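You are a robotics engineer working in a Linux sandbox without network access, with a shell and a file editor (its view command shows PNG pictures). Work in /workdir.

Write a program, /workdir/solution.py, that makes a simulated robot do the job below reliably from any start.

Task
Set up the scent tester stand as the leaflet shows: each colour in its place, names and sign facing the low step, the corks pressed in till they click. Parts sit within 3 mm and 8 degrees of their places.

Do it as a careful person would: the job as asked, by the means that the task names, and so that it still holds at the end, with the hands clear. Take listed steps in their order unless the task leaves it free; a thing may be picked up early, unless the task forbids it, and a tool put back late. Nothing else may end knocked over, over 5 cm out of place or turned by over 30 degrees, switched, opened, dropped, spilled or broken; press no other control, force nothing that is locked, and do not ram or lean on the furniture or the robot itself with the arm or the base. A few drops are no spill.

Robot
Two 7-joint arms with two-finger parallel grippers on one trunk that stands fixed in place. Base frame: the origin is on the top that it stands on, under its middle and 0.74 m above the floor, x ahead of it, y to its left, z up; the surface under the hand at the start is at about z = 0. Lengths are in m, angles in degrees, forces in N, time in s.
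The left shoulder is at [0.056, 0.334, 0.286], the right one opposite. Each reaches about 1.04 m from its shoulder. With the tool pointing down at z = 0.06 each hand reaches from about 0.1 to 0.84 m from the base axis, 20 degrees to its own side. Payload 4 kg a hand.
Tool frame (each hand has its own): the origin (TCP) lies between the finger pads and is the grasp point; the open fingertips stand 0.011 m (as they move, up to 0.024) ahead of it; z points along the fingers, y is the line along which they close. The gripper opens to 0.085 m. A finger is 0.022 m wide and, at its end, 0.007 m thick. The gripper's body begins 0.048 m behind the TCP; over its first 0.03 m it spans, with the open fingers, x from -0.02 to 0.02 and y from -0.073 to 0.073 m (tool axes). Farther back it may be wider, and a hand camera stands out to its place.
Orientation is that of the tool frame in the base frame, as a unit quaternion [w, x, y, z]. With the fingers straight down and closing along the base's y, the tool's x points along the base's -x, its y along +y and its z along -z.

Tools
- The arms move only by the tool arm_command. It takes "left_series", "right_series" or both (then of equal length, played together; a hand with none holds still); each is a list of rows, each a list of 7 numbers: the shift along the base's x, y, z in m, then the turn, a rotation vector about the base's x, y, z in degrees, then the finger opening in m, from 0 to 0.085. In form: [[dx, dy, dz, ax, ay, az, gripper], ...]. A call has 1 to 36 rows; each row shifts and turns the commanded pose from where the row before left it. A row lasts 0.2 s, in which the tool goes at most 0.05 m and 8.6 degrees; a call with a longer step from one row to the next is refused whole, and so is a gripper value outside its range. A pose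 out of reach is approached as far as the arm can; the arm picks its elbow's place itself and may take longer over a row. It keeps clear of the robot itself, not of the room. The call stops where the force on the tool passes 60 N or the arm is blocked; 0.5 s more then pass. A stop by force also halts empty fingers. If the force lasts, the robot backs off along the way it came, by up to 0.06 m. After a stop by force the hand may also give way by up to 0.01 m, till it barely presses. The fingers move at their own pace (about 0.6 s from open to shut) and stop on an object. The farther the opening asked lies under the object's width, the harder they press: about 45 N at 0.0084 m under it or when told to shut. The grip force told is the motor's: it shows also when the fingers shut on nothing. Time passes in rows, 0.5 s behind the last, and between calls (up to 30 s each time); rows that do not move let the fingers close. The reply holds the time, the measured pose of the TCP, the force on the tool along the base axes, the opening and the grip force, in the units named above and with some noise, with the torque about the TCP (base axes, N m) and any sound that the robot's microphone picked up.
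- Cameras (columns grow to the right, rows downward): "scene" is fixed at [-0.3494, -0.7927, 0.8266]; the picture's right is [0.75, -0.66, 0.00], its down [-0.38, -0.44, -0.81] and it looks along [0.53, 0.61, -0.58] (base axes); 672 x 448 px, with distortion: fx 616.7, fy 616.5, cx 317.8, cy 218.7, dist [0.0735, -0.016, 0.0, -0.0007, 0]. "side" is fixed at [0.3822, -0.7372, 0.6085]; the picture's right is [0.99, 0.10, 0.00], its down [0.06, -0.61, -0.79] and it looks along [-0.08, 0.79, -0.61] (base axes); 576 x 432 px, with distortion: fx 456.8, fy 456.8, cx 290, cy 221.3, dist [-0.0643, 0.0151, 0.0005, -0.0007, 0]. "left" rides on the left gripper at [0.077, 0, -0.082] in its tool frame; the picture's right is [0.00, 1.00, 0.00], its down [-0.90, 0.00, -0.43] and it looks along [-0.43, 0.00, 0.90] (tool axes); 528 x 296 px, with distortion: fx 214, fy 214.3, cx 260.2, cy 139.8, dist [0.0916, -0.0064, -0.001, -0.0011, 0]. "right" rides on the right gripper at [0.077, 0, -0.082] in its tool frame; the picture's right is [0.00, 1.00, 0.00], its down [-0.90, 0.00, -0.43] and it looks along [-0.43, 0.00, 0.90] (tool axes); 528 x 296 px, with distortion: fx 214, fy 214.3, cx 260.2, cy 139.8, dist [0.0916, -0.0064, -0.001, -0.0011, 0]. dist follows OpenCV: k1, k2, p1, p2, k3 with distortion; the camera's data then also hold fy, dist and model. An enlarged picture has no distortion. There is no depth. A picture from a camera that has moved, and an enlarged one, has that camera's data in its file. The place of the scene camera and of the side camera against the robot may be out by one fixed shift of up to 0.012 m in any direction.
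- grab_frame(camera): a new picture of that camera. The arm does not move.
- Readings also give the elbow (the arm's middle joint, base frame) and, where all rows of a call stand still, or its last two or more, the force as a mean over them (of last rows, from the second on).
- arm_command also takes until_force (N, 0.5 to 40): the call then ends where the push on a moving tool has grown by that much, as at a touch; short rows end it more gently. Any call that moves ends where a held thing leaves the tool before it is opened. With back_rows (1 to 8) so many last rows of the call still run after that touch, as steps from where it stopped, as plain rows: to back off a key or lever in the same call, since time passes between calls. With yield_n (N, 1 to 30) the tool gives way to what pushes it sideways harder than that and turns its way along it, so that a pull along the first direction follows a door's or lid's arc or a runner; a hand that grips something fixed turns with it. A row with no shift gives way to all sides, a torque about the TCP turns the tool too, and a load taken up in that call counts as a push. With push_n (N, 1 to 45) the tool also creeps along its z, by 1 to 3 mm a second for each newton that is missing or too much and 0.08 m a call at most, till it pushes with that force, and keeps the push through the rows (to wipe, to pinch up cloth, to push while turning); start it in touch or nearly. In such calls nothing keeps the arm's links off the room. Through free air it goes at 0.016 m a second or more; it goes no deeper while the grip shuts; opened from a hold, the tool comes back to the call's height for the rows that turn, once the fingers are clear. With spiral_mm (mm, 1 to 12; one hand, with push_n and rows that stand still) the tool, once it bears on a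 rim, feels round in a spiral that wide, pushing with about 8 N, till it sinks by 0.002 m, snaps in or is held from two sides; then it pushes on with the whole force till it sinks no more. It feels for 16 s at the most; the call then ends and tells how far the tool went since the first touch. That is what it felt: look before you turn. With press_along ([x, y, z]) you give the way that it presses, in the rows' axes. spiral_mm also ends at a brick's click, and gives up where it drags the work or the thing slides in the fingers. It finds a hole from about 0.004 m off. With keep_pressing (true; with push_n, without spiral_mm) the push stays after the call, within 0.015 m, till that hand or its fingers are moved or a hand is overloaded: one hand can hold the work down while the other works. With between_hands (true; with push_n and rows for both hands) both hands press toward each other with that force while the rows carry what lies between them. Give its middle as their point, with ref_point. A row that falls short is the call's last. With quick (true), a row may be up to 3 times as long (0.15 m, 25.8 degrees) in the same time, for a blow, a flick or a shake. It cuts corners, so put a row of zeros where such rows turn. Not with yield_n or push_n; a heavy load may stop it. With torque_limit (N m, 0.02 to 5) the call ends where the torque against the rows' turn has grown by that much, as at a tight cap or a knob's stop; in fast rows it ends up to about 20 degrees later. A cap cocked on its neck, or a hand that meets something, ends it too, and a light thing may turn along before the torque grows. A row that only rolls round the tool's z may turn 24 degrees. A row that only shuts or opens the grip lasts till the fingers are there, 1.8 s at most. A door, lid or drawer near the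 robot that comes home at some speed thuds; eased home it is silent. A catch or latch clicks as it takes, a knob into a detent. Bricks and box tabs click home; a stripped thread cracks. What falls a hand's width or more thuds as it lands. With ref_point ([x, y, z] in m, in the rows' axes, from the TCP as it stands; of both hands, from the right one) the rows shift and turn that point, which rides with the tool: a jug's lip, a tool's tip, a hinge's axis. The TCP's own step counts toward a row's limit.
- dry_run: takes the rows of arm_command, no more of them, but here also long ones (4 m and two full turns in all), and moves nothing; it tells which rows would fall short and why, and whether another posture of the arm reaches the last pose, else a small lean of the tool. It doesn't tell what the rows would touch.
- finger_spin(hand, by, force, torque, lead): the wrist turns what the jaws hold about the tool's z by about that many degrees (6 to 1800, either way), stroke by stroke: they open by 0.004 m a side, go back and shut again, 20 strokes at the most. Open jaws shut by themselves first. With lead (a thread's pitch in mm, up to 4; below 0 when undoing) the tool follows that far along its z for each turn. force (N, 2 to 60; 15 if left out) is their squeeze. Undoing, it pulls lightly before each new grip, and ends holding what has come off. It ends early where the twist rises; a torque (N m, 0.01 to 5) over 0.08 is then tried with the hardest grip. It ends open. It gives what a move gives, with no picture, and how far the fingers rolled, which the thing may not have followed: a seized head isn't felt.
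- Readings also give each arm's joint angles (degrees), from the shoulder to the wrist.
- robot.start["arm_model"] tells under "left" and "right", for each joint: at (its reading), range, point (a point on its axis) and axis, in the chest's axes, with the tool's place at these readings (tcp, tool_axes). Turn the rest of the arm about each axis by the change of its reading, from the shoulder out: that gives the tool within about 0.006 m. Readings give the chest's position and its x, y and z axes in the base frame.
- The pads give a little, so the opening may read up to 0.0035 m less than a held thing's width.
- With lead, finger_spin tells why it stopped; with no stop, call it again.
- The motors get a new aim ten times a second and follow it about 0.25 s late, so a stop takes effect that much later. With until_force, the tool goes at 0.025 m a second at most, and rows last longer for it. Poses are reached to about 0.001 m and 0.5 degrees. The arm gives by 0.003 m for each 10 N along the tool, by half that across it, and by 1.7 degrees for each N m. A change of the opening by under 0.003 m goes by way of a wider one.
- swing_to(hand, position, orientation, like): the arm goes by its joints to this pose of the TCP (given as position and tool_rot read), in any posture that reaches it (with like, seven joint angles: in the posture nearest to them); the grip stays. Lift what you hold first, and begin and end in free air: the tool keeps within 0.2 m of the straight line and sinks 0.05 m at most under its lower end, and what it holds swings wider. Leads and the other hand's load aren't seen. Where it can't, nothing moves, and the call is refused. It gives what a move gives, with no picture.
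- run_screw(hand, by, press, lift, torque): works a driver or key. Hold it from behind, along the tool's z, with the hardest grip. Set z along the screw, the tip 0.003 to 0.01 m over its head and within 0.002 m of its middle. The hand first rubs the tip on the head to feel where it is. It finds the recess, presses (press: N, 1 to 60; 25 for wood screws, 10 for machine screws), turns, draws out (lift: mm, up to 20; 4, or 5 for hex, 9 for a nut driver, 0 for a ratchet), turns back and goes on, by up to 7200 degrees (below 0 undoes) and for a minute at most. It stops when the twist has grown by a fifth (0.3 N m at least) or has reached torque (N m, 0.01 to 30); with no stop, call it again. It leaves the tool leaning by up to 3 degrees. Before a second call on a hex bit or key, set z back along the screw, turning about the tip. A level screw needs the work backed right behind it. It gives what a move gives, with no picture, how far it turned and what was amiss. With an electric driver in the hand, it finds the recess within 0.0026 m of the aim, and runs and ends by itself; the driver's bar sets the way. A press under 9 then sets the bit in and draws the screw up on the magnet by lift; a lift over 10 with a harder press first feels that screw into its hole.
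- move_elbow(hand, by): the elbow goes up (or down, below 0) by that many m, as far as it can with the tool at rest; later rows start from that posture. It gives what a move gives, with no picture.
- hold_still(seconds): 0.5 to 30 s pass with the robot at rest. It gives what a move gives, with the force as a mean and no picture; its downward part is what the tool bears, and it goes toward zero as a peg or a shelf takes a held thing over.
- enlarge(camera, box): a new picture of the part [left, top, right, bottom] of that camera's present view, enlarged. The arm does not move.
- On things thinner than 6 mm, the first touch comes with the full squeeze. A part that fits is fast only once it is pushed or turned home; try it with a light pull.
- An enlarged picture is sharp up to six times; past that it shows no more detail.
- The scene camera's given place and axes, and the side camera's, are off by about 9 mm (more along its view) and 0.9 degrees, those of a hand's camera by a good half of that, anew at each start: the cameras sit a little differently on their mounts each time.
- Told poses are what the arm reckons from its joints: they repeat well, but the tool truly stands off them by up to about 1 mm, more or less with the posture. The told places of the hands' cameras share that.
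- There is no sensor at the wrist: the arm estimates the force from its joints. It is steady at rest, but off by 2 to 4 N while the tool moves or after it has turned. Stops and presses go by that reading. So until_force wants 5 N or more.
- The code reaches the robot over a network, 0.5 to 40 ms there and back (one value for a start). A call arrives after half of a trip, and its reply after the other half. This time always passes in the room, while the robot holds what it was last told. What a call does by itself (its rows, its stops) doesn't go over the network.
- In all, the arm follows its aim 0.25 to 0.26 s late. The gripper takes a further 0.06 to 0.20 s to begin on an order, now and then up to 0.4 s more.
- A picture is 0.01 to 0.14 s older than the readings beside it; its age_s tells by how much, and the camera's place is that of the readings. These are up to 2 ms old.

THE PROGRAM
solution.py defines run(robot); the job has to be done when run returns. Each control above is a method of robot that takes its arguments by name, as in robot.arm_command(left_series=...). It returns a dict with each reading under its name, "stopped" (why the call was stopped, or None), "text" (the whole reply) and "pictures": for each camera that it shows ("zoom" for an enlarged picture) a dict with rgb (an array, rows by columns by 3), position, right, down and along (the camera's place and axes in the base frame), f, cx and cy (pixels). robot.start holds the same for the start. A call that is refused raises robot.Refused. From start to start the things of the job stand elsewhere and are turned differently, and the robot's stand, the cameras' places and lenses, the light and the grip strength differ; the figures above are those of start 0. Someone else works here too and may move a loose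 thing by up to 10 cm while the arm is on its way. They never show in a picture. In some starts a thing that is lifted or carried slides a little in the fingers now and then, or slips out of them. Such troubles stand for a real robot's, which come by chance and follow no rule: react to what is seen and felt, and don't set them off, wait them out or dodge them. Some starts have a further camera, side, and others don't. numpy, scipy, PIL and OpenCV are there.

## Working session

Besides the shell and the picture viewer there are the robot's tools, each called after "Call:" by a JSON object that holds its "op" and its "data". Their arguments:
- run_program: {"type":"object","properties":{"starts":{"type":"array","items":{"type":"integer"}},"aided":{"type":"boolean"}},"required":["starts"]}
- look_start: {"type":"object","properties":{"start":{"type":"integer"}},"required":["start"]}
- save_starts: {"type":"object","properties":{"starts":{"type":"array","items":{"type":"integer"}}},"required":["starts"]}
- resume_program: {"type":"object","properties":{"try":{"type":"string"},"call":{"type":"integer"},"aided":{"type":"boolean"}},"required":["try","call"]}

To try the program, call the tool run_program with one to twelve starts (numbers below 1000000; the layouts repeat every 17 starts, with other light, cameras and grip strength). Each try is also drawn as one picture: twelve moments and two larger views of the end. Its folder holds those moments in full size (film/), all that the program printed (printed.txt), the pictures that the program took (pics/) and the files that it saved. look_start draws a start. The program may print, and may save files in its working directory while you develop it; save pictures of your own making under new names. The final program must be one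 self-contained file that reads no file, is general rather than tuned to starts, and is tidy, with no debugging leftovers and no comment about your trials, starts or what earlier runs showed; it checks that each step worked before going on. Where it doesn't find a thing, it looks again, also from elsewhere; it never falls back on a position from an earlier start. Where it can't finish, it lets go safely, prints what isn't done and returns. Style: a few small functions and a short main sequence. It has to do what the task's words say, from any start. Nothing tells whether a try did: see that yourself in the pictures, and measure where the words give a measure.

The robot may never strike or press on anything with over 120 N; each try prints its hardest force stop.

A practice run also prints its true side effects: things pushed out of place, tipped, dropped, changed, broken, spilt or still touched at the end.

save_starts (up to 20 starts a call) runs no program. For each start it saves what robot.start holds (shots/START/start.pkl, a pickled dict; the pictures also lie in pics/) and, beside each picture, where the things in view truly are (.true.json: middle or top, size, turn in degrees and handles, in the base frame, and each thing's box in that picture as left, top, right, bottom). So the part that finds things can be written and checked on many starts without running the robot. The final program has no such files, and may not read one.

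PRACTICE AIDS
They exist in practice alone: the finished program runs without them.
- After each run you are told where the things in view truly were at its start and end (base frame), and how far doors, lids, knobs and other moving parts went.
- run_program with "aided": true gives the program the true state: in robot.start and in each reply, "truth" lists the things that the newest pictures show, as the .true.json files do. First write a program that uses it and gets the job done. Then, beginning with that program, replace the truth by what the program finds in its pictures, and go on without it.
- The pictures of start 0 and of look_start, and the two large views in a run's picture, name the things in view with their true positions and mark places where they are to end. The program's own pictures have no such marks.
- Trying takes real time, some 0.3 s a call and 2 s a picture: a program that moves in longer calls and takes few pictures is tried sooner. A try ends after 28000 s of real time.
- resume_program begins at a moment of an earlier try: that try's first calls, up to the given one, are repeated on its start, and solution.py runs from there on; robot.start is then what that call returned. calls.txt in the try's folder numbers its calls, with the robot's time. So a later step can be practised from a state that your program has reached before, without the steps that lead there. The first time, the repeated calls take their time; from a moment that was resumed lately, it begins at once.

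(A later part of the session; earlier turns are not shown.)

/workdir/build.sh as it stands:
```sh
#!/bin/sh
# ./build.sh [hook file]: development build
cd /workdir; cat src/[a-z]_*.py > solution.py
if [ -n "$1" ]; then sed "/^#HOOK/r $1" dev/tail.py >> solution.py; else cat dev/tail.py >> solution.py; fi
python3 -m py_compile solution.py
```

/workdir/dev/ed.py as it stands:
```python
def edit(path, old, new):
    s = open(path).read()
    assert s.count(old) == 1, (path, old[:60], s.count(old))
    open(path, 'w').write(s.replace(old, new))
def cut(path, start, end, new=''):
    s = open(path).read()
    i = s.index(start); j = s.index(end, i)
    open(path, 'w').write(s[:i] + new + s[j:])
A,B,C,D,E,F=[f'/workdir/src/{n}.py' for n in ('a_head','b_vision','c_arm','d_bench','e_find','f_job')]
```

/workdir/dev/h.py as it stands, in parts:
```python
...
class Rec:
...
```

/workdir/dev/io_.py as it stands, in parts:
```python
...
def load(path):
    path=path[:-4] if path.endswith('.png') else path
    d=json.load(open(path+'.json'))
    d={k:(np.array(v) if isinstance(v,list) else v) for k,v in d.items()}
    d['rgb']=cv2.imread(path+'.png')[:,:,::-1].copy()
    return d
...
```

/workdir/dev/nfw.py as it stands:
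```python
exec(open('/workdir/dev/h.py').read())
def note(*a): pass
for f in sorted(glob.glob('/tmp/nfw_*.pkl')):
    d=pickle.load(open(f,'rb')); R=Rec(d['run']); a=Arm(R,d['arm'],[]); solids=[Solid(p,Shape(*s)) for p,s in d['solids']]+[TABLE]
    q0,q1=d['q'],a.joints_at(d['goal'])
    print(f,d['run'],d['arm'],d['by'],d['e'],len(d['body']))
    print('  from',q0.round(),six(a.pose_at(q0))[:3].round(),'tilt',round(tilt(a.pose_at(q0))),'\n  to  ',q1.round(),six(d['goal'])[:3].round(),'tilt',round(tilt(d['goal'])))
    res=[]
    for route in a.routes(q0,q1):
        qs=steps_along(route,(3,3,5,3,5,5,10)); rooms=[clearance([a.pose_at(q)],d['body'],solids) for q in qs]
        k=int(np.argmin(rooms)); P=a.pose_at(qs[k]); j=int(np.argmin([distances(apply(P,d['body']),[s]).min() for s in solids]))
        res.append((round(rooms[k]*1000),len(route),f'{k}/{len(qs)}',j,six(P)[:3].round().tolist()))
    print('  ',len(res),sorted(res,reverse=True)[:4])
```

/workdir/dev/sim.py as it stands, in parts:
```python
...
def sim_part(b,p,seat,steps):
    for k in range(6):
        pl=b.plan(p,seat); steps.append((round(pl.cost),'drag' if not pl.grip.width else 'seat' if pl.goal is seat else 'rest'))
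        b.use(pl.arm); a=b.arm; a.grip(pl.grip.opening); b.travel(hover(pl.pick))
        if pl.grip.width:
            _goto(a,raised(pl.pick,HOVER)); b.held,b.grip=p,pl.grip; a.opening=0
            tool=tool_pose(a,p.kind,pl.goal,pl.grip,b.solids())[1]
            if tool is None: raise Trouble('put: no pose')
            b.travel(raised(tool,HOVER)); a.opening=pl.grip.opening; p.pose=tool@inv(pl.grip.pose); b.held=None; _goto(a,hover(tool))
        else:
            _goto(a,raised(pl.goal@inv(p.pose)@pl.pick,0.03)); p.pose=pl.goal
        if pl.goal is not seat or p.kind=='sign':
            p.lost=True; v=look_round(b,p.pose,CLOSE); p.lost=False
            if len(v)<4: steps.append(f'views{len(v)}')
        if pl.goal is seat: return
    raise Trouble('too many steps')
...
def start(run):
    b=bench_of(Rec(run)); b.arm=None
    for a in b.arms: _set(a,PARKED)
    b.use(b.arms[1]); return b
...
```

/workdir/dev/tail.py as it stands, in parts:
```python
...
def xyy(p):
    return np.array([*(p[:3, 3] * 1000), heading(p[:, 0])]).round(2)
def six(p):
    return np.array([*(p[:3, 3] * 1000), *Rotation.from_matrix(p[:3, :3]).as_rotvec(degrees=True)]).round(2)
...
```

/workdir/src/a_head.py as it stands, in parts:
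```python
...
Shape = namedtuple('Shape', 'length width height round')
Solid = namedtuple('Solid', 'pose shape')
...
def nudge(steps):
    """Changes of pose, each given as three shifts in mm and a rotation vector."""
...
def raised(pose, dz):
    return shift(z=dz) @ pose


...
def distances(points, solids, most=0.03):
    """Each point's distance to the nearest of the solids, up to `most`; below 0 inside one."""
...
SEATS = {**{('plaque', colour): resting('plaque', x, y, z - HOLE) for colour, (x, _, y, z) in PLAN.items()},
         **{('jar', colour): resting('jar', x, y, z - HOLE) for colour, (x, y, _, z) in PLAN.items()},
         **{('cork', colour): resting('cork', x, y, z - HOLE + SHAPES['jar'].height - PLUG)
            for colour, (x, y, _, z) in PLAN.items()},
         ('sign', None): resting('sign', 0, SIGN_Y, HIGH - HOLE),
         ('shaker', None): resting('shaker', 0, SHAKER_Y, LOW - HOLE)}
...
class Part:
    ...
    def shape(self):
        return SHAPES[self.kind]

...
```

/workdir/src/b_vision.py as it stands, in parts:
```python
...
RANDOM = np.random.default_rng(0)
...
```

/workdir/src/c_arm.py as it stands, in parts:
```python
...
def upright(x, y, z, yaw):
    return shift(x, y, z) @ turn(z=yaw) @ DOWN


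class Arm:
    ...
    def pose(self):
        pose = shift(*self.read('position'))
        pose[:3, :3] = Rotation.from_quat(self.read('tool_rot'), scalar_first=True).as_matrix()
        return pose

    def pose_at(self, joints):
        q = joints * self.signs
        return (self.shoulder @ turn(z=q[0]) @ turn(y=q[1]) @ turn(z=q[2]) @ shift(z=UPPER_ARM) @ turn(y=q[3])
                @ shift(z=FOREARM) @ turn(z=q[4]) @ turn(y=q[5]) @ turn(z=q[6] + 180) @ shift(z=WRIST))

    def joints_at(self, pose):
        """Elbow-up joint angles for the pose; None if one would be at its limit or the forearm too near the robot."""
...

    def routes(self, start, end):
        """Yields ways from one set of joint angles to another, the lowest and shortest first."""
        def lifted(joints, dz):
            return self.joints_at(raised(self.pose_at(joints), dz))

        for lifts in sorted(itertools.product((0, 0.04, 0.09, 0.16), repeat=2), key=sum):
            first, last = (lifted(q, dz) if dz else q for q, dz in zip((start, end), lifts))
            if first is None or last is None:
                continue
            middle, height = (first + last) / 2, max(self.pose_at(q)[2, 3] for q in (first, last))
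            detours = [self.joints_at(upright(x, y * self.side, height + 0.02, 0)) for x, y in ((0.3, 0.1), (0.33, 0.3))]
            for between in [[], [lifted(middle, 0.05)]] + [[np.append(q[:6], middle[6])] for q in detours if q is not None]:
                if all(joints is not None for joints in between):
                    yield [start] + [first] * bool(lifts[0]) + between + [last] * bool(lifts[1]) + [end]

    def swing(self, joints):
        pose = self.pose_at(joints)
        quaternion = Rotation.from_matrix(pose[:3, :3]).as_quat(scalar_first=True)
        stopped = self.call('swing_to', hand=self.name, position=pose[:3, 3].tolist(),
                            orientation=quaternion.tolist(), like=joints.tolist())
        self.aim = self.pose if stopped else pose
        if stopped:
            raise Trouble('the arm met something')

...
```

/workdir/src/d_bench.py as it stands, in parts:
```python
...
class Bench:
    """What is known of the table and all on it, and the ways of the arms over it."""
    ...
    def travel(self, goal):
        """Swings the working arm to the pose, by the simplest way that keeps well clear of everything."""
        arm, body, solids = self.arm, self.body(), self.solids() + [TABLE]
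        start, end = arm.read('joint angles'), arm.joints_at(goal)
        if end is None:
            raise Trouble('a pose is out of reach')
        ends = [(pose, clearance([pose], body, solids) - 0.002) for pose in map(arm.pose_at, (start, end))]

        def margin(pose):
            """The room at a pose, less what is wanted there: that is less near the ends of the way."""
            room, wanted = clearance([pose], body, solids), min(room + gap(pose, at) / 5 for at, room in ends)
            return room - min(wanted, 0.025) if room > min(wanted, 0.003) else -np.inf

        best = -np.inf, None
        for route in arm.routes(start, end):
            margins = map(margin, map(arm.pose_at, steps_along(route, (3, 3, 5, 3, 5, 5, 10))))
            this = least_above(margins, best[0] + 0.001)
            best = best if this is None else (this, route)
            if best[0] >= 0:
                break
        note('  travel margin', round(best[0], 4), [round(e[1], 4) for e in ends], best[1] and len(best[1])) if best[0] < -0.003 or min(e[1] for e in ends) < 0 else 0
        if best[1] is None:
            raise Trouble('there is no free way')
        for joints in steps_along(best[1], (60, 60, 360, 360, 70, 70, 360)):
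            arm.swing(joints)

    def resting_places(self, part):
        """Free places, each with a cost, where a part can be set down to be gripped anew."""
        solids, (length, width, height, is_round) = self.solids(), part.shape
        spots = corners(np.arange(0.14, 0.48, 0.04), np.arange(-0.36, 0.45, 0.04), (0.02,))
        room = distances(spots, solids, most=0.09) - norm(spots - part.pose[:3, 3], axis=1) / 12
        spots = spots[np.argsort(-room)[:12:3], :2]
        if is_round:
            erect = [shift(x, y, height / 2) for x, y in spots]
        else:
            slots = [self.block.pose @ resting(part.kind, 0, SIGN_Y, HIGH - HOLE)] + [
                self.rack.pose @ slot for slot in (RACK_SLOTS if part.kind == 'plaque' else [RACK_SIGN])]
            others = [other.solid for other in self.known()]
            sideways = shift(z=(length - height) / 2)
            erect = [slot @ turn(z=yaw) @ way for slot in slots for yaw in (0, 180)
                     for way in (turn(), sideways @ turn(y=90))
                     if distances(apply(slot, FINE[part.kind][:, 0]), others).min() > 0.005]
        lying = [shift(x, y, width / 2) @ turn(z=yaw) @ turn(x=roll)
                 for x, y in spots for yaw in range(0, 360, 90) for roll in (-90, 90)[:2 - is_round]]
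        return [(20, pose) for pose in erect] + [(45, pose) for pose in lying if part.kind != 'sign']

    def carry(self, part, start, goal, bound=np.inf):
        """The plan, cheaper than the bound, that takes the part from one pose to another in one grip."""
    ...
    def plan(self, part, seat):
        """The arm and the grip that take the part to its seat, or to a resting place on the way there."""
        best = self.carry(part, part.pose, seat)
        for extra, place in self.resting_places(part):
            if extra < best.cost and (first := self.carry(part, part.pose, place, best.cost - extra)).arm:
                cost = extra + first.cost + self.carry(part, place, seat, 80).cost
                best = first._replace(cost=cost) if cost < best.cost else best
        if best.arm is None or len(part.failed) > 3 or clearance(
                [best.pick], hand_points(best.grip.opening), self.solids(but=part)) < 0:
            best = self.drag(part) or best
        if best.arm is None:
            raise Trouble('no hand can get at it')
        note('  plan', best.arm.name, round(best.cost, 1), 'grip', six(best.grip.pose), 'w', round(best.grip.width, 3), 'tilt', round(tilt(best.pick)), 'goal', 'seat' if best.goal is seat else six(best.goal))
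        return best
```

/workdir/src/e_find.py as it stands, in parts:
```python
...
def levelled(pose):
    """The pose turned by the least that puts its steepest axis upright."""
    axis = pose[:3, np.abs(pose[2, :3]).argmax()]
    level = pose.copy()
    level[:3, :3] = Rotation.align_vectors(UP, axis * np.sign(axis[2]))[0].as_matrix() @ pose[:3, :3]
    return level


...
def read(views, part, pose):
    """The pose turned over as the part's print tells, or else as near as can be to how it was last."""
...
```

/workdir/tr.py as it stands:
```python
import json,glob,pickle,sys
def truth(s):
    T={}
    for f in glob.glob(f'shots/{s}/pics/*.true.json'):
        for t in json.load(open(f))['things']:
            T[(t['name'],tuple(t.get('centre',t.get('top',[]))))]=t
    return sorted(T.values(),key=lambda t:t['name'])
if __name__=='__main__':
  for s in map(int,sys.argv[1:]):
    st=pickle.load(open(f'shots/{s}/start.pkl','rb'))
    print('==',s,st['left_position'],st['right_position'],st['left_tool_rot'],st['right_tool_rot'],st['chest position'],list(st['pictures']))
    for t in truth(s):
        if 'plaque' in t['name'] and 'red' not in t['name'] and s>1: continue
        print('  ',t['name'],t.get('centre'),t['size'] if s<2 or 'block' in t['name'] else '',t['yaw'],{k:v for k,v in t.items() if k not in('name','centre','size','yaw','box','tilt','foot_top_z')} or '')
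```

```bash
cd /workdir && cp -r src dev/src_v3 && python3 - <<'E'
exec(open('dev/ed.py').read())
cut(C,"    def routes(self, start, end):","    def swing(self, joints):",'''    def routes(self, start, end):
        """Yields ways from one set of joint angles to another: the lowest and shortest first, then random detours."""
        def lifted(joints, dz):
            return self.joints_at(raised(self.pose_at(joints), dz)) if dz else joints

        lifts = sorted(itertools.product((0, 0.04, 0.09, 0.16), repeat=2), key=sum)
        for k, (up, down) in enumerate(lifts * 12):
            first, last = lifted(start, up), lifted(end, down)
            if first is None or last is None:
                continue
            middle, height = (first + last) / 2, max(self.pose_at(q)[2, 3] for q in (first, last))
            if k < len(lifts):
                spots = [self.joints_at(upright(x, y * self.side, height + 0.02, 0)) for x, y in ((0.3, 0.1), (0.33, 0.3))]
                detours = [[], [lifted(middle, 0.05)]] + [[np.append(q[:6], middle[6])] for q in spots if q is not None]
            else:
                detours = [[lifted(q, 0.01)] for q in RANDOM.normal(middle, (25, 15, 0, 25, 40, 40, 40), (4, 7))]
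            for between in detours:
                if all(joints is not None for joints in between):
                    yield [start] + [first] * bool(up) + between + [last] * bool(down) + [end]

''')
E
cat > dev/nfw2.py <<'E'
exec(open('/workdir/dev/h.py').read())
def note(*a): print('   ',*a)
for f in sorted(glob.glob('/tmp/nfw_*.pkl')):
    d=pickle.load(open(f,'rb')); R=Rec(d['run']); b=Bench(R); a=b.arm=b.arms[d['arm']=='right']
    b.solids=lambda: [Solid(p,Shape(*s)) for p,s in d['solids']]; b.body=lambda: d['body']
    a.reading={**a.reading,a.name+'_joint angles':d['q']}; qs=[]; a.swing=lambda q: qs.append(q.round().tolist())
    t=time.time()
    try: b.travel(d['goal'])
    except Trouble as e: print(e)
    print(f,round(time.time()-t,1),qs)
E
python3 dev/nfw2.py
```

```text
      travel margin -0.0169 [np.float64(0.028), np.float64(0.0128)] 5
/tmp/nfw_7879_1.pkl 6.3 [[20.0, 21.0, 0.0, 112.0, 44.0, 72.0, -134.0], [59.0, 8.0, 0.0, 121.0, 37.0, 72.0, -74.0], [97.0, -6.0, 0.0, 130.0, 30.0, 72.0, -14.0], [127.0, 6.0, 0.0, 127.0, 36.0, 79.0, 37.0], [127.0, 33.0, 0.0, 139.0, 48.0, 50.0, 9.0]]
/tmp/nfw_7879_4.pkl 1.2 [[6.0, -3.0, 0.0, 87.0, 0.0, 96.0, -6.0], [43.0, 2.0, 0.0, 96.0, 9.0, 45.0, 6.0], [80.0, 7.0, 0.0, 105.0, 18.0, -5.0, 18.0], [33.0, 42.0, 0.0, 119.0, 71.0, -47.0, -22.0], [33.0, 48.0, 0.0, 119.0, 66.0, -49.0, -15.0]]
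/tmp/nfw_7880_0.pkl 5.6 [[24.0, -20.0, -0.0, 112.0, -0.0, 88.0, -140.0], [74.0, -14.0, 0.0, 123.0, -1.0, 72.0, -78.0], [123.0, -9.0, -0.0, 134.0, -1.0, 57.0, -16.0], [159.0, 41.0, -0.0, 119.0, 29.0, 62.0, 14.0]]
/tmp/nfw_7880_2.pkl 1.1 [[6.0, -3.0, 0.0, 96.0, 0.0, 87.0, -6.0], [33.0, 7.0, 0.0, 118.0, 0.0, 29.0, -34.0], [59.0, 16.0, 0.0, 140.0, 0.0, -28.0, -62.0], [40.0, 29.0, 0.0, 129.0, 43.0, -40.0, -43.0], [20.0, 42.0, 0.0, 119.0, 85.0, -51.0, -23.0], [20.0, 48.0, 0.0, 119.0, 80.0, -52.0, -16.0]]
/tmp/nfw_7880_3.pkl 2.4 [[41.0, -15.0, 0.0, 134.0, 0.0, 62.0, -81.0], [88.0, -22.0, 0.0, 114.0, -9.0, 88.0, -40.0], [135.0, -29.0, 0.0, 94.0, -17.0, 114.0, 2.0], [159.0, 14.0, 0.0, 124.0, 27.0, 82.0, 25.0], [159.0, 39.0, 0.0, 132.0, 34.0, 52.0, 7.0]]
/tmp/nfw_7880_5.pkl 0.6 [[101.0, 29.0, 0.0, 92.0, 71.0, 112.0, 31.0], [86.0, 31.0, 0.0, 87.0, 36.0, 88.0, 32.0], [72.0, 34.0, 0.0, 82.0, -0.0, 64.0, 33.0], [72.0, 41.0, 0.0, 88.0, -0.0, 51.0, 33.0]]
      travel margin -inf [np.float64(0.0273), np.float64(0.0012)] None
there is no free way
/tmp/nfw_7880_6.pkl 4.4 []
```

```bash
cd /workdir && python3 - <<'E'
exec(open('dev/ed.py').read())
edit(D,"if room > min(wanted, 0.003) else -np.inf","if room > min(wanted, 0.001) else -np.inf")
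edit(D,"        for route in arm.routes(start, end):\n","        for tried, route in enumerate(arm.routes(start, end)):\n")
edit(D,"            if best[0] >= 0:\n","            if best[0] >= -0.00005 * tried:\n")
E
python3 dev/nfw2.py | cut -c1-200; export OMP_NUM_THREADS=1; python3 dev/sim.py 0 0 $(ls runs | grep -E "^(009|011|012)") | cut -c1-200
```

```text
      travel margin -0.0169 [np.float64(0.028), np.float64(0.0128)] 5
/tmp/nfw_7879_1.pkl 4.5 [[20.0, 21.0, 0.0, 112.0, 44.0, 72.0, -134.0], [59.0, 8.0, 0.0, 121.0, 37.0, 72.0, -74.0], [97.0, -6.0, 0.0, 130.0, 30.0, 72.0, -14.0], [127.0, 6.0, 0.0, 127.0, 36.0, 79.0, 37.
/tmp/nfw_7879_4.pkl 0.9 [[35.0, 11.0, 0.0, 108.0, -41.0, 50.0, 82.0], [65.0, 25.0, 0.0, 113.0, -83.0, 20.0, 169.0], [54.0, 31.0, 0.0, 115.0, -32.0, -2.0, 106.0], [44.0, 36.0, 0.0, 117.0, 20.0, -24.0, 
/tmp/nfw_7880_0.pkl 2.1 [[24.0, -19.0, -0.0, 99.0, -0.0, 100.0, -140.0], [64.0, -18.0, 0.0, 90.0, -7.0, 100.0, -89.0], [105.0, -17.0, 0.0, 82.0, -15.0, 100.0, -37.0], [145.0, -17.0, -0.0, 73.0, -22.0,
/tmp/nfw_7880_2.pkl 1.1 [[6.0, -3.0, 0.0, 96.0, 0.0, 87.0, -6.0], [21.0, 4.0, 0.0, 107.0, 3.0, 24.0, -7.0], [37.0, 12.0, 0.0, 118.0, 7.0, -38.0, -8.0], [28.0, 30.0, 0.0, 119.0, 43.0, -45.0, -12.0], [2
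/tmp/nfw_7880_3.pkl 1.8 [[41.0, -15.0, 0.0, 134.0, 0.0, 62.0, -81.0], [87.0, -34.0, 0.0, 115.0, -38.0, 87.0, -73.0], [123.0, -10.0, 0.0, 119.0, -6.0, 85.0, -24.0], [159.0, 14.0, 0.0, 124.0, 27.0, 82.0
/tmp/nfw_7880_5.pkl 0.2 [[87.0, 24.0, 0.0, 113.0, 67.0, 21.0, 40.0], [72.0, 38.0, 0.0, 86.0, -0.0, 56.0, 33.0], [72.0, 41.0, 0.0, 88.0, -0.0, 51.0, 33.0]]
      travel margin -0.0091 [np.float64(0.0273), np.float64(0.0012)] 4
/tmp/nfw_7880_6.pkl 2.1 [[44.0, 15.0, -0.0, 119.0, 0.0, 46.0, 89.0], [92.0, 51.0, -0.0, 86.0, 53.0, 76.0, 42.0], [92.0, 55.0, -0.0, 86.0, 54.0, 74.0, 38.0]]
===== 009_start1
swings 86 5
===== 009_start11
swings 77 5
===== 009_start13
swings 80 5
===== 009_start2
cork red  [(11, 'seat')] [(np.float64(0.004), [np.float64(-0.0056), np.float64(0.028)], 2)] 1
swings 98 7
===== 009_start3
swings 85 4
===== 009_start6
plaque purple  [(31, 'rest'), (6, 'seat')] [] 5
jar black  [(6, 'seat')] [(np.float64(-0.004), [np.float64(0.0026), np.float64(0.0199)], 3)] 1
swings 84 10
===== 009_start8
swings 94 5
===== 009_start9
swings 76 4
===== 011_start1
swings 85 4
===== 012_start0
swings 87 5
===== 012_start10
swings 81 4
===== 012_start12
swings 82 5
===== 012_start14
swings 83 4
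===== 012_start15
swings 85 6
===== 012_start2
cork red  [(11, 'seat')] [(np.float64(0.004), [np.float64(-0.0056), np.float64(0.028)], 2)] 1
swings 97 6
===== 012_start3
swings 85 5
===== 012_start4
swings 82 4
===== 012_start5
swings 95 5
===== 012_start7
swings 85 4
```

```bash
cd /workdir && python3 - <<'E'
exec(open('dev/ed.py').read())
cut(D,"        best = self.carry(part, part.pose, seat)\n","        if best.arm is None or len(part.failed) > 3",'''        best, places = self.carry(part, part.pose, seat), self.resting_places(part)
        for extra, place in places:
            if extra < best.cost and (first := self.carry(part, part.pose, place, best.cost - extra)).arm:
                cost = extra + first.cost + min(more + self.carry(part, place, goal, 80 - more).cost
                                                for more, goal in [(0, seat)] + places[:4] if more < extra)
                best = first._replace(cost=cost) if cost < best.cost else best
''')
E
rm -f /tmp/nfw_*; export OMP_NUM_THREADS=1 OPENBLAS_NUM_THREADS=1
(timeout 570 python3 dev/sim.py 0.5 1 009_start6 012_start15 009_start2 012_start4 009_start8 012_start10 > /tmp/s1.txt 2>&1 &) ; timeout 570 python3 dev/sim.py 0.5 2 012_start2 012_start15 009_start6 012_start0 009_start3 012_start7 > /tmp/s2.txt 2>&1; sleep 5; grep -h -E '=====|!!!!|plaque.*\[' /tmp/s1.txt /tmp/s2.txt | cut -c1-200; ls /tmp/nfw_*
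```

```text
===== 009_start6
plaque green [202. 356.  21.  70. -68. -68.] [(153, 'rest'), (82, 'rest'), (30, 'seat')] [] 16
plaque black [177. 309.  21. -84. -38.  38.] [(153, 'rest'), (100, 'rest'), (108, 'rest'), (56, 'seat')] [(np.float64(-0.0169), [np.float64(0.0228), np.float64(0.0128)], 5)] 38
plaque purple [282. 244.  21.  65. -76. -76.] ['!!!! there is no free way'] [(-inf, [np.float64(-0.0023), np.float64(0.028)], None)] 1
===== 012_start15
plaque black [330. 445.  21. -90.  -2.   2.] [(136, 'rest'), (132, 'rest'), (132, 'rest'), (132, 'rest'), (132, 'rest'), (132, 'rest'), '!!!! too many steps'] [] 25
plaque purple [227. 409.   3.  40. 102. 102.] [(104, 'rest'), (26, 'seat')] [] 9
===== 009_start2
plaque yellow [ 312.  285.   21.  -10.  122. -122.] [(31, 'seat')] [] 1
plaque black [300. 323.  21. -82.  43. -43.] [(81, 'rest'), (26, 'seat')] [(np.float64(-0.0035), [np.float64(0.028), np.float64(0.0108)], 3)] 16
plaque purple [ 320.  327.   21.  -42.  101. -101.] [(79, 'rest'), (26, 'seat')] [] 18
===== 012_start4
plaque red [296. 284.   3. -89.  14. -14.] [(82, 'rest'), (26, 'seat')] [] 7
plaque blue [393. 234.   3. -65. -76.  76.] [(82, 'rest'), (28, 'seat')] [] 14
plaque green [250. 438.   3. -90.  -6.   6.] ['!!!! no hand can get at it'] [] 2
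plaque yellow [424. 288.  21.  14. 120. 120.] [(92, 'rest'), (32, 'seat')] [(np.float64(0.002), [np.float64(-0.001), np.float64(0.0215)], 3)] 11
plaque purple [324. 373.  21.  87.  26.  26.] [(29, 'seat')] [] 1
===== 012_start2
plaque red [ 283.  298.   21.   -6.  124. -124.] [(54, 'rest'), (3, 'seat')] [] 2
plaque yellow [343. 307.  21. -69.  69. -69.] [(81, 'rest'), (27, 'seat')] [] 10
===== 012_start15
plaque red [ 313.  402.   21.  -37. -104.  104.] [(79, 'rest'), (27, 'seat')] [] 12
===== 009_start6
plaque green [116. 389.   3.  83.  42.  42.] [[3, 3], '!!!! no hand can get at it'] [] 2
plaque yellow [246. 264.  21.  66.  74.  74.] [(117, 'rest'), (67, 'rest'), (23, 'seat')] [] 19
plaque purple [222. 299.  21.  49.  95.  95.] ['!!!! no hand can get at it'] [] 6
===== 012_start0
plaque blue [413. 304.  21. -79.  52. -52.] [(152, 'rest'), (81, 'rest'), (27, 'seat')] [] 15
plaque black [274. 342.   3.  11. 122. 122.] [(81, 'rest'), (27, 'seat')] [] 9
/tmp/nfw_7973_0.pkl
```

```bash
cd /workdir; pgrep -af sim.py; tail -n 12 /tmp/s1.txt | cut -c1-200; echo; tail -n 12 /tmp/s2.txt | cut -c1-200; python3 dev/nfw.py | cut -c1-300; grep -n "places\[:4\]" src/d_bench.py
```

```text
cork red [ 102.   57.   16.  -36.  105. -105.] [(0, 'drag'), (22, 'seat')] [] 34
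cork yellow [ 264. -291.   16.   84.  -39.  -39.] [(69, 'rest'), (21, 'seat')] [] 31
swings 268 160
===== 012_start4
plaque red [296. 284.   3. -89.  14. -14.] [(82, 'rest'), (26, 'seat')] [] 7
plaque blue [393. 234.   3. -65. -76.  76.] [(82, 'rest'), (28, 'seat')] [] 14
plaque green [250. 438.   3. -90.  -6.   6.] ['!!!! no hand can get at it'] [] 2
plaque yellow [424. 288.  21.  14. 120. 120.] [(92, 'rest'), (32, 'seat')] [(np.float64(0.002), [np.float64(-0.001), np.float64(0.0215)], 3)] 11
plaque purple [324. 373.  21.  87.  26.  26.] [(29, 'seat')] [] 1
jar green [ 261. -257.   19.   41. -101. -101.] [(20, 'seat')] [] 1
jar yellow [  71. -156.   19.   44.  -99.  -99.] [(69, 'rest'), (20, 'seat')] [] 27
jar purple [ 376.  -66.   19.   92. -155.   -0.] [(81, 'rest'), (20, 'seat')] [] 41

jar purple [ 338. -447.   19.   65.  -76.  -76.] [(72, 'rest'), (26, 'seat')] [] 26
cork red [386. 114.  16.  85.  34.  34.] [(68, 'rest'), (21, 'seat')] [] 23
cork yellow [  18. -220.   16.   88.  -24.  -24.] [(76, 'rest'), (22, 'seat')] [] 30
cork purple [ 242. -418.   16.   17.  118.  118.] [(22, 'seat')] [] 1
swings 259 141
===== 012_start0
plaque blue [413. 304.  21. -79.  52. -52.] [(152, 'rest'), (81, 'rest'), (27, 'seat')] [] 15
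plaque black [274. 342.   3.  11. 122. 122.] [(81, 'rest'), (27, 'seat')] [] 9
jar black [ 185. -198.   19.   93.  154.    0.] [(87, 'rest'), (21, 'seat')] [] 24
jar purple [ 411. -129.   19.  -31. -109.  109.] [(26, 'seat')] [] 1
cork red  [(2, 'seat')] [(np.float64(-0.006), [np.float64(0.0016), np.float64(0.028)], 5)] 1
cork blue [ 404. -287.   10.   66. -167.   -0.] [(84, 'rest'), (21, 'seat')] [] 33
/tmp/nfw_7973_0.pkl 009_start6 left look_round there is no free way 1572
  from [136.  34.   0. 132.  37.  56.  12.] [ 52. 107. 109.] tilt 45 
  to   [ 36. -12.   0. 129.   0.  63. 120.] [218. 216. 246.] tilt 0
   478 [(3, 3, '6/40', 2, [39.0, 143.0, 151.0]), (-1, 5, '1/41', 2, [52.0, 107.0, 136.0]), (-1, 4, '3/42', 2, [53.0, 106.0, 156.0]), (-1, 4, '1/37', 2, [52.0, 107.0, 136.0])]
244:                                                for more, goal in [(0, seat)] + places[:4] if more < extra)
```

```bash
cd /workdir && python3 - <<'E'
exec(open('dev/ed.py').read())
edit(D,'''                cost = extra + first.cost + min(more + self.carry(part, place, goal, 80 - more).cost
                                                for more, goal in [(0, seat)] + places[:4] if more < extra)
''','''                bound = min(80, best.cost - extra)
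                cost = extra + first.cost + min(more + self.carry(part, place, goal, bound - more).cost
                                                for more, goal in [(0, seat)] + places if more < min(extra, bound))
''')
E
cat > /tmp/t1.py <<'E'
exec(open('/workdir/dev/sim.py').read().split("if __name__=='__main__':\n  odds")[0])
for run,col,at in [('012_start15','black',[330,445,20.6,-90,-2,2]),('009_start8','yellow',[391,265,20.6,-5.9,124.2,-124.2]),('009_start3','black',[306,238,20.6,-50,93,-93]),('012_start4','green',[250,438,2.6,-90,-6,6]),('009_start6','purple',[222,299,20.6,49,95,95])]:
    b=start(run)
    for key in SEATS:
        p=[p for p in b.parts if (p.kind,p.colour)==key][0]; seat=b.block.pose@SEATS[key]
        if key[1]==col: break
        p.pose=seat; p.done=True
    p.pose=levelled(nudge(np.array(at,float))); steps=[]; t=time.time()
    try: sim_part(b,p,seat,steps)
    except Trouble as e: steps.append(str(e))
    print(run,col,xyy(b.rack.pose),xyy(b.block.pose),steps,round(time.time()-t),flush=True)
E
OMP_NUM_THREADS=1 timeout 560 python3 /tmp/t1.py
```

```text
012_start15 black [ 349.22  423.27    0.   -101.92] [288.83 173.92   0.   177.79] [(137, 'rest'), (132, 'rest'), (132, 'rest'), (132, 'rest'), (132, 'rest'), (132, 'rest'), 'too many steps'] 40
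009_start8 yellow [373.07 299.13   0.   -80.37] [212.76  77.64   0.     1.11] [(135, 'rest'), (97, 'rest'), (0, 'drag'), (133, 'rest'), (93, 'rest'), (0, 'drag'), 'too many steps'] 68
009_start3 black [ 350.56  266.73    0.   -100.11] [380.79  32.85   0.    -0.23] [(97, 'rest'), (124, 'rest'), (47, 'rest'), (4, 'seat')] 37
012_start4 green [391.63 366.41   0.   -84.61] [ 381.79   94.76    0.   -173.74] ['no hand can get at it'] 2
009_start6 purple [250.28 292.98   0.   -81.72] [212.89  25.64   0.   -91.33] ['no hand can get at it'] 6
```

```bash
cd /workdir && cat > /tmp/t2.py <<'E'
exec(open('/workdir/dev/sim.py').read().split("if __name__=='__main__':\n  odds")[0])
for run,col,at in [('012_start15','black',[330,445,20.6,-90,-2,2]),('009_start8','yellow',[391,265,20.6,-5.9,124.2,-124.2])]:
    b=start(run)
    for key in SEATS:
        p=[p for p in b.parts if (p.kind,p.colour)==key][0]; seat=b.block.pose@SEATS[key]
        if key[1]==col: break
        p.pose=seat; p.done=True
    p.pose=levelled(nudge(np.array(at,float)))
    print([(q.kind,xyy(q.pose)[:2].round().tolist()) for q in b.parts if q.shape.round])
    for it in range(2):
        places=b.resting_places(p)
        print(run,six(p.pose))
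        for e,pl in places:
            f=b.carry(p,p.pose,pl)
            if f.arm or e>20:
                on=[(k,round(c.cost),c.arm.name) for k,(m,g) in enumerate([(0,seat)]+places) if m<e and (c:=b.carry(p,pl,g,80)).arm] if f.arm else ''
                if f.arm: print('  ',e,six(pl).round(),f.arm.name,round(f.cost),on)
        p.pose=b.plan(p,seat).goal
E
OMP_NUM_THREADS=1 timeout 560 python3 /tmp/t2.py | cut -c1-420
```

```text
[('jar', [188.0, -76.0]), ('jar', [222.0, -342.0]), ('jar', [382.0, -118.0]), ('jar', [144.0, -220.0]), ('jar', [500.0, -130.0]), ('jar', [254.0, -202.0]), ('cork', [370.0, -2.0]), ('cork', [476.0, -278.0]), ('cork', [272.0, 8.0]), ('cork', [348.0, -306.0]), ('cork', [312.0, -158.0]), ('cork', [76.0, 78.0]), ('shaker', [184.0, 434.0])]
012_start15 [330.   445.    20.6  -89.98  -2.     2.  ]
   45 [140.  -0.   2. -90.  -0.  -0.] left 14 []
   45 [460. 440.   2. -90.  -0.  -0.] left 12 []
   45 [460. 440.   2. -69. -69.  69.] left 13 []
   45 [ 460.  440.    2.   -0. -127.  127.] left 13 []
   45 [460. 440.   2. -69.  69. -69.] left 12 []
012_start15 [460.  440.    2.5 -90.   -0.   -0. ]
   45 [460. 400.   2. -90.  -0.  -0.] left 8 []
   45 [ 460.  400.    2.   -0. -127.  127.] left 10 []
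[('jar', [206.0, -114.0]), ('jar', [268.0, -412.0]), ('jar', [350.0, -296.0]), ('jar', [402.0, -110.0]), ('jar', [258.0, -278.0]), ('jar', [392.0, -30.0]), ('cork', [394.0, 156.0]), ('cork', [314.0, -160.0]), ('cork', [440.0, -216.0]), ('cork', [424.0, -316.0]), ('cork', [482.0, -346.0]), ('cork', [130.0, -172.0]), ('shaker', [158.0, 312.0])]
009_start8 [ 391.    265.     20.6    -6.22  124.34 -124.34]
   45 [220. 360.   2. -90.  -0.  -0.] right 10 []
   45 [220. 360.   2. -69. -69.  69.] right 10 []
   45 [ 220.  360.    2.   -0. -127.  127.] right 10 []
   45 [220. 360.   2. -69.  69. -69.] right 12 []
009_start8 [ 220.    360.      2.5    -0.   -127.28  127.28]
   45 [220. 240.   2. -90.  -0.  -0.] right 7 []
   45 [220. 240.   2. -69. -69.  69.] right 6 []
   45 [ 220.  240.    2.   -0. -127.  127.] right 6 []
   45 [220. 240.   2. -69.  69. -69.] right 6 []
   45 [180. 240.   2. -90.  -0.  -0.] right 8 []
   45 [180. 240.   2. -69. -69.  69.] right 8 []
   45 [ 180.  240.    2.   -0. -127.  127.] right 6 [(6, 24, 'right'), (14, 23, 'right')]
   45 [180. 240.   2. -69.  69. -69.] right 6 [(5, 31, 'right'), (13, 30, 'right')]
   45 [140. 240.   2. -69. -69.  69.] right 11 []
   45 [ 140.  240.    2.   -0. -127.  127.] right 16 [(2, 27, 'right'), (6, 24, 'right'), (14, 24, 'right')]
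   45 [140. 240.   2. -69.  69. -69.] right 12 [(0, 37, 'right'), (1, 37, 'left'), (5, 37, 'right'), (13, 37, 'right')]
```

```bash
cd /workdir && python3 - <<'E'
exec(open('dev/ed.py').read())
edit(D,'''        room = distances(spots, solids, most=0.09) - norm(spots - part.pose[:3, 3], axis=1) / 12
        spots = spots[np.argsort(-room)[:12:3], :2]
''','''        spots = spots[np.argsort(RANDOM.uniform(0, 0.02, len(spots)) - distances(spots, solids, most=0.07))[:5], :2]
''')
E
sed -i 's/for k in range(6):/for k in range(9):/' dev/sim.py
OMP_NUM_THREADS=1 timeout 560 python3 /tmp/t1.py
```

```text
012_start15 black [ 349.22  423.27    0.   -101.92] [288.83 173.92   0.   177.79] [(100, 'rest'), (53, 'rest'), (2, 'seat')] 61
009_start8 yellow [373.07 299.13   0.   -80.37] [212.76  77.64   0.     1.11] [(83, 'rest'), (27, 'seat')] 21
009_start3 black [ 350.56  266.73    0.   -100.11] [380.79  32.85   0.    -0.23] [(98, 'rest'), (48, 'rest'), (1, 'seat')] 31
012_start4 green [391.63 366.41   0.   -84.61] [ 381.79   94.76    0.   -173.74] ['no hand can get at it'] 2
009_start6 purple [250.28 292.98   0.   -81.72] [212.89  25.64   0.   -91.33] ['no hand can get at it'] 7
```

```bash
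cd /workdir && OMP_NUM_THREADS=1 python3 dev/sim.py 0 0 009_start6 009_start2 012_start15 012_start0 | cut -c1-200; ./build.sh && cat dev/tail.py | head -70
```

```text
===== 009_start6
plaque purple  [(31, 'rest'), (6, 'seat')] [] 4
jar black  [(6, 'seat')] [(np.float64(-0.004), [np.float64(0.0026), np.float64(0.0199)], 3)] 2
swings 85 10
===== 009_start2
cork red  [(11, 'seat')] [(np.float64(0.004), [np.float64(-0.0056), np.float64(0.028)], 2)] 1
swings 98 6
===== 012_start15
swings 85 6
===== 012_start0
swings 87 4


# ---- development wrapper
import pickle as _pickle, time as _time, traceback as _tb
_log = open('log.txt', 'w'); _full = open('full.txt', 'w'); _n = [0]
np.set_printoptions(precision=4, suppress=True, linewidth=200)
def note(*a):
    print(_n[0], *a, file=_log, flush=True); print(*a, file=_full, flush=True)
def _detail(*a):
    print(*a, file=_full, flush=True)
def xyy(p):
    return np.array([*(p[:3, 3] * 1000), heading(p[:, 0])]).round(2)
def six(p):
    return np.array([*(p[:3, 3] * 1000), *Rotation.from_matrix(p[:3, :3]).as_rotvec(degrees=True)]).round(2)
_truth = {}
def truth_of(part, pose):
    t = _truth.get(_name(part.kind, part.colour))
    if t is None: return ''
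    if pose is None: return t['centre'], t['yaw'], t['tilt']
    if part.kind == 'cork' and np.linalg.norm(pose[:3, 3] - t['centre']) > 0.02: return ''
    return f"| T {((pose[:3, 3] - t['centre']) * 1000).round(1)} tilt {round(angle(pose[:, 2], UP))}/{t['tilt']}" + ('' if part.shape.round else f" yaw {round(heading(pose[:, 0]))}/{t['yaw']}")
def _name(kind, colour):
    return {'plaque': f'{colour} name plaque', 'jar': f'{colour} scent tester', 'sign': 'tester sign', 'shaker': 'steel shaker', 'cork': 'tester cork'}.get(kind)
def _watch(new, r):
    for t in new:
        o = _truth.get(t['name'])
        if o and t['tilt'] + o['tilt'] < 1000 and (np.linalg.norm(np.subtract(t['centre'], o['centre'])) > 0.003 or abs(t['tilt'] - o['tilt']) > 3):
            if (t['foot_top_z'][0] < 0.008 or t['tilt'] > 10 or 'block' in t['name']):
                note('  MOVED', t['name'], o['centre'], o['yaw'], o['tilt'], '->', t['centre'], t['yaw'], t['tilt'])
class _Proxy:
    def __init__(s, robot):
        s.r, s.start, s.Refused, s.n, s.rec = robot, robot.start, robot.Refused, 0, []
    def __getattr__(s, name):
        def call(**kw):
            s.n += 1; _n[0] = s.n
            try:
                r = getattr(s.r, name)(**kw)
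            except s.Refused as e:
                note(f'  #{s.n} {name} REFUSED {e}'); s.rec.append((name, kw, str(e))); raise
            keep = dict(r)
            _watch(r.get('truth') or [], r)
            _truth.update({t['name']: t for t in r.get('truth') or []})
            if r.get('pictures'):
                keep['pictures'] = {k: {**p, 'rgb': cv2.imencode('.png', p['rgb'])[1]} for k, p in r['pictures'].items()}
            s.rec.append((name, kw, keep))
            h = kw.get('hand') or kw.get('camera') or ('left' if 'left_series' in kw else 'right')
            extra = {k: v for k, v in r.items() if not k.startswith(('left_', 'right_', 'chest', 'text', 'truth', 'time', 'stopped', 'pictures', 'left joints', 'right joints', 'taken', 'head pan')) and 'times; it' not in k}
            opts = {k: v for k, v in kw.items() if not k.endswith('series') and k not in ('hand', 'position', 'orientation', 'like', 'camera')}
            if r.get('stopped'): r = {**r}; short = str(r['stopped'])[:110]
            if name != 'hold_still' or extra:
                (note if (r.get('stopped') and 'as was asked' not in r['stopped']) or (extra and set(extra) != {'heard'}) or extra.get('heard', 'snap') != 'snap' else _detail)(f'  #{s.n} {name[:7]} {h[0]}', opts or '', *([f"t={r['time']} p={r[h+'_position']} F={r[h+'_contact_force']} w={r[h+'_width']} g={r[h+'_grasp_force']}"] if 'time' in r else []), 'STOP ' + short if r.get('stopped') else '', extra or '')
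            return r
        return call
_run = run
_advance = advance
def advance(bench, part, key):
    L = lambda a: None if a is None else np.round(a, 6).tolist()
    state = dict(arms=[(L(a.mount), L(a.white), a.opening) for a in bench.arms], arm=bench.arms.index(bench.arm), fixtures=[L(f.pose) for f in (bench.block, bench.rack, bench.leaflet)],
                 parts=[(p.kind, p.colour, L(p.pose), p.lost, p.unread, p.done) for p in bench.parts], key=key)
    print(_n[0], state, file=open('states.txt', 'a'))
    return _advance(bench, part, key)
def _restore(bench, state):
    for a, (m, w, o) in zip(bench.arms, state['arms']):
        a.mount, a.white, a.opening = np.array(m), np.array(w, np.float32), o
        a.picture = a.robot.grab_frame(camera=a.name)['pictures'][a.name]
    bench.arm = bench.arms[state['arm']]
    for f, p in zip((bench.block, bench.rack, bench.leaflet), state['fixtures']): f.pose = np.array(p)
    bench.parts = [Part(k, c, np.array(p), l, u, d) for k, c, p, l, u, d in state['parts']]
#HOOK
def run(robot):
```

Call:
{"op": "run_program", "data": {"starts": [28,29,36,40], "aided": true}}

```text
start 28: the program ran to its end; ended at 1134 s after 629 calls; force stops 0; side effects: none; picture: runs/023_start28/film.png
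truly, at the start (base frame, m): stepped tester block middle [0.375, -0.054, 0.023], turned -1.0 degrees; red scent tester middle [0.177, -0.106, 0.019], turned -179.0 degrees; red name plaque middle [0.321, 0.161, 0.023], turned -81.0 degrees; blue scent tester middle [0.37, -0.294, 0.019], turned -61.0 degrees; blue name plaque middle [0.366, 0.229, 0.023], turned -81.0 degrees; green scent tester middle [0.475, -0.421, 0.019], turned -85.0 degrees; green name plaque middle [0.302, 0.28, 0.023], turned -81.0 degrees; yellow scent tester middle [0.33, -0.192, 0.019], turned -172.0 degrees; yellow name plaque middle [0.375, 0.169, 0.023], turned -81.0 degrees; black scent tester middle [0.085, -0.45, 0.019], turned -69.0 degrees; black name plaque middle [0.311, 0.22, 0.023], turned -81.0 degrees; purple scent tester middle [0.403, -0.218, 0.019], turned -24.0 degrees; purple name plaque middle [0.357, 0.288, 0.023], turned -81.0 degrees; tester sign middle [0.42, 0.237, 0.051], turned -81.0 degrees; steel shaker middle [0.137, 0.021, 0.024], turned 83.0 degrees; tester cork middle [0.315, -0.386, 0.01], turned -118.0 degrees
truly, at the end (base frame, m): stepped tester block middle [0.375, -0.054, 0.023], turned -1.0 degrees; red scent tester middle [0.282, -0.009, 0.055], turned 95.0 degrees; red name plaque middle [0.282, -0.049, 0.053], turned 0.0 degrees; blue scent tester middle [0.345, -0.011, 0.055], turned -17.0 degrees; blue name plaque middle [0.345, -0.05, 0.053], turned -1.0 degrees; green scent tester middle [0.407, -0.011, 0.055], turned -25.0 degrees; green name plaque middle [0.407, -0.052, 0.053], turned -1.0 degrees; yellow scent tester middle [0.469, -0.012, 0.055], turned -157.0 degrees; yellow name plaque middle [0.468, -0.052, 0.053], turned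 -1.0 degrees; black scent tester middle [0.297, -0.094, 0.031], turned -100.0 degrees; black name plaque middle [0.297, -0.134, 0.029], turned -1.0 degrees; purple scent tester middle [0.453, -0.096, 0.031], turned -85.0 degrees; purple name plaque middle [0.453, -0.137, 0.029], turned 0.0 degrees; tester sign middle [0.377, 0.027, 0.081], turned -1.0 degrees; steel shaker middle [0.375, -0.101, 0.036], turned -8.0 degrees; tester cork middle [0.469, -0.012, 0.077], turned -73.0 degrees

start 29: the program ran to its end; ended at 1009 s after 600 calls; force stops 0; side effects: none; picture: runs/023_start29/film.png
truly, at the start (base frame, m): stepped tester block middle [0.358, -0.019, 0.023], turned -98.0 degrees; red scent tester middle [0.096, -0.21, 0.019], turned 30.0 degrees; red name plaque middle [0.292, 0.219, 0.023], turned -100.0 degrees; blue scent tester middle [0.187, -0.095, 0.019], turned -116.0 degrees; blue name plaque middle [0.356, 0.269, 0.023], turned -100.0 degrees; green scent tester middle [0.632, -0.295, 0.019], turned 72.0 degrees; green name plaque middle [0.312, 0.337, 0.023], turned -100.0 degrees; yellow scent tester middle [0.148, -0.364, 0.019], turned -67.0 degrees; yellow name plaque middle [0.346, 0.209, 0.023], turned -100.0 degrees; black scent tester middle [0.261, -0.221, 0.019], turned -66.0 degrees; black name plaque middle [0.302, 0.278, 0.023], turned -100.0 degrees; purple scent tester middle [0.257, -0.307, 0.019], turned -155.0 degrees; purple name plaque middle [0.366, 0.328, 0.023], turned -100.0 degrees; tester sign middle [0.41, 0.259, 0.051], turned -100.0 degrees; steel shaker middle [0.126, 0.017, 0.024], turned 48.0 degrees; tester cork middle [0.201, -0.031, 0.01], turned 160.0 degrees
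truly, at the end (base frame, m): stepped tester block middle [0.358, -0.02, 0.023], turned -98.0 degrees; red scent tester middle [0.414, 0.066, 0.055], turned 22.0 degrees; red name plaque middle [0.373, 0.072, 0.053], turned -98.0 degrees; blue scent tester middle [0.405, 0.005, 0.055], turned -79.0 degrees; blue name plaque middle [0.365, 0.011, 0.053], turned -98.0 degrees; green scent tester middle [0.396, -0.057, 0.055], turned 138.0 degrees; green name plaque middle [0.356, -0.051, 0.053], turned -98.0 degrees; yellow scent tester middle [0.387, -0.118, 0.055], turned -120.0 degrees; yellow name plaque middle [0.347, -0.112, 0.053], turned -98.0 degrees; black scent tester middle [0.328, 0.064, 0.031], turned -30.0 degrees; black name plaque middle [0.289, 0.069, 0.029], turned -98.0 degrees; purple scent tester middle [0.305, -0.091, 0.031], turned -133.0 degrees; purple name plaque middle [0.266, -0.085, 0.029], turned -98.0 degrees; tester sign middle [0.439, -0.032, 0.081], turned -98.0 degrees; steel shaker middle [0.311, -0.012, 0.036], turned 25.0 degrees; tester cork middle [0.414, 0.066, 0.077], turned -163.0 degrees

start 36: the program ran to its end; ended at 1399 s after 727 calls; force stops 0; side effects: none; picture: runs/023_start36/film.png
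truly, at the start (base frame, m): stepped tester block middle [0.271, 0.124, 0.023], turned 5.0 degrees; red scent tester middle [0.163, -0.15, 0.019], turned 4.0 degrees; red name plaque middle [0.275, 0.288, 0.023], turned -83.0 degrees; blue scent tester middle [0.071, 0.215, 0.019], turned -9.0 degrees; blue name plaque middle [0.321, 0.355, 0.023], turned -83.0 degrees; green scent tester middle [-0.027, -0.126, 0.019], turned 54.0 degrees; green name plaque middle [0.259, 0.407, 0.023], turned -83.0 degrees; yellow scent tester middle [0.201, -0.034, 0.019], turned 0.0 degrees; yellow name plaque middle [0.329, 0.295, 0.023], turned -83.0 degrees; black scent tester middle [0.549, -0.249, 0.019], turned 66.0 degrees; black name plaque middle [0.267, 0.347, 0.023], turned -83.0 degrees; purple scent tester middle [0.289, -0.058, 0.019], turned 142.0 degrees; purple name plaque middle [0.314, 0.414, 0.023], turned -83.0 degrees; tester sign middle [0.376, 0.362, 0.051], turned -83.0 degrees; steel shaker middle [0.06, 0.085, 0.024], turned -175.0 degrees; tester cork middle [0.1, 0.023, 0.01], turned -96.0 degrees
truly, at the end (base frame, m): stepped tester block middle [0.269, 0.124, 0.023], turned 4.0 degrees; red scent tester middle [0.174, 0.16, 0.055], turned -37.0 degrees; red name plaque middle [0.175, 0.12, 0.053], turned 4.0 degrees; blue scent tester middle [0.235, 0.165, 0.055], turned -36.0 degrees; blue name plaque middle [0.238, 0.124, 0.053], turned 4.0 degrees; green scent tester middle [0.297, 0.169, 0.055], turned 97.0 degrees; green name plaque middle [0.3, 0.128, 0.053], turned 4.0 degrees; yellow scent tester middle [0.358, 0.173, 0.055], turned 34.0 degrees; yellow name plaque middle [0.362, 0.133, 0.053], turned 4.0 degrees; black scent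 tester middle [0.194, 0.078, 0.031], turned 40.0 degrees; black name plaque middle [0.197, 0.037, 0.029], turned 4.0 degrees; purple scent tester middle [0.35, 0.089, 0.031], turned 146.0 degrees; purple name plaque middle [0.352, 0.048, 0.029], turned 4.0 degrees; tester sign middle [0.263, 0.204, 0.081], turned 4.0 degrees; steel shaker middle [0.272, 0.077, 0.036], turned 160.0 degrees; tester cork middle [0.174, 0.16, 0.077], turned -92.0 degrees

start 40: the program ran to its end; ended at 1136 s after 659 calls; force stops 0; side effects: none; picture: runs/023_start40/film.png
truly, at the start (base frame, m): stepped tester block middle [0.213, 0.026, 0.023], turned -91.0 degrees; red scent tester middle [0.155, -0.165, 0.019], turned 169.0 degrees; red name plaque middle [0.204, 0.227, 0.023], turned -82.0 degrees; blue scent tester middle [0.304, -0.288, 0.019], turned 10.0 degrees; blue name plaque middle [0.25, 0.294, 0.023], turned -82.0 degrees; green scent tester middle [0.189, -0.249, 0.019], turned -74.0 degrees; green name plaque middle [0.186, 0.346, 0.023], turned -82.0 degrees; yellow scent tester middle [0.153, -0.33, 0.019], turned -90.0 degrees; yellow name plaque middle [0.258, 0.235, 0.023], turned -82.0 degrees; black scent tester middle [0.01, -0.248, 0.019], turned 69.0 degrees; black name plaque middle [0.195, 0.286, 0.023], turned -82.0 degrees; purple scent tester middle [0.37, -0.428, 0.019], turned 15.0 degrees; purple name plaque middle [0.241, 0.354, 0.023], turned -82.0 degrees; tester sign middle [0.304, 0.302, 0.051], turned -82.0 degrees; steel shaker middle [0.064, 0.229, 0.024], turned 67.0 degrees; tester cork middle [0.367, 0.103, 0.01], turned -77.0 degrees
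truly, at the end (base frame, m): stepped tester block middle [0.213, 0.026, 0.023], turned -91.0 degrees; red scent tester middle [0.258, 0.118, 0.055], turned -132.0 degrees; red name plaque middle [0.217, 0.119, 0.053], turned -92.0 degrees; blue scent tester middle [0.256, 0.056, 0.055], turned 39.0 degrees; blue name plaque middle [0.217, 0.057, 0.053], turned -91.0 degrees; green scent tester middle [0.255, -0.006, 0.055], turned -45.0 degrees; green name plaque middle [0.215, -0.005, 0.053], turned -91.0 degrees; yellow scent tester middle [0.254, -0.068, 0.055], turned -42.0 degrees; yellow name plaque middle [0.214, -0.067, 0.053], turned -92.0 degrees; black scent tester middle [0.174, 0.105, 0.031], turned -67.0 degrees; black name plaque middle [0.134, 0.106, 0.029], turned -91.0 degrees; purple scent tester middle [0.17, -0.05, 0.031], turned 44.0 degrees; purple name plaque middle [0.131, -0.051, 0.029], turned -91.0 degrees; tester sign middle [0.294, 0.025, 0.081], turned -91.0 degrees; steel shaker middle [0.166, 0.028, 0.036], turned 109.0 degrees; tester cork middle [0.258, 0.118, 0.077], turned -64.0 degrees
```

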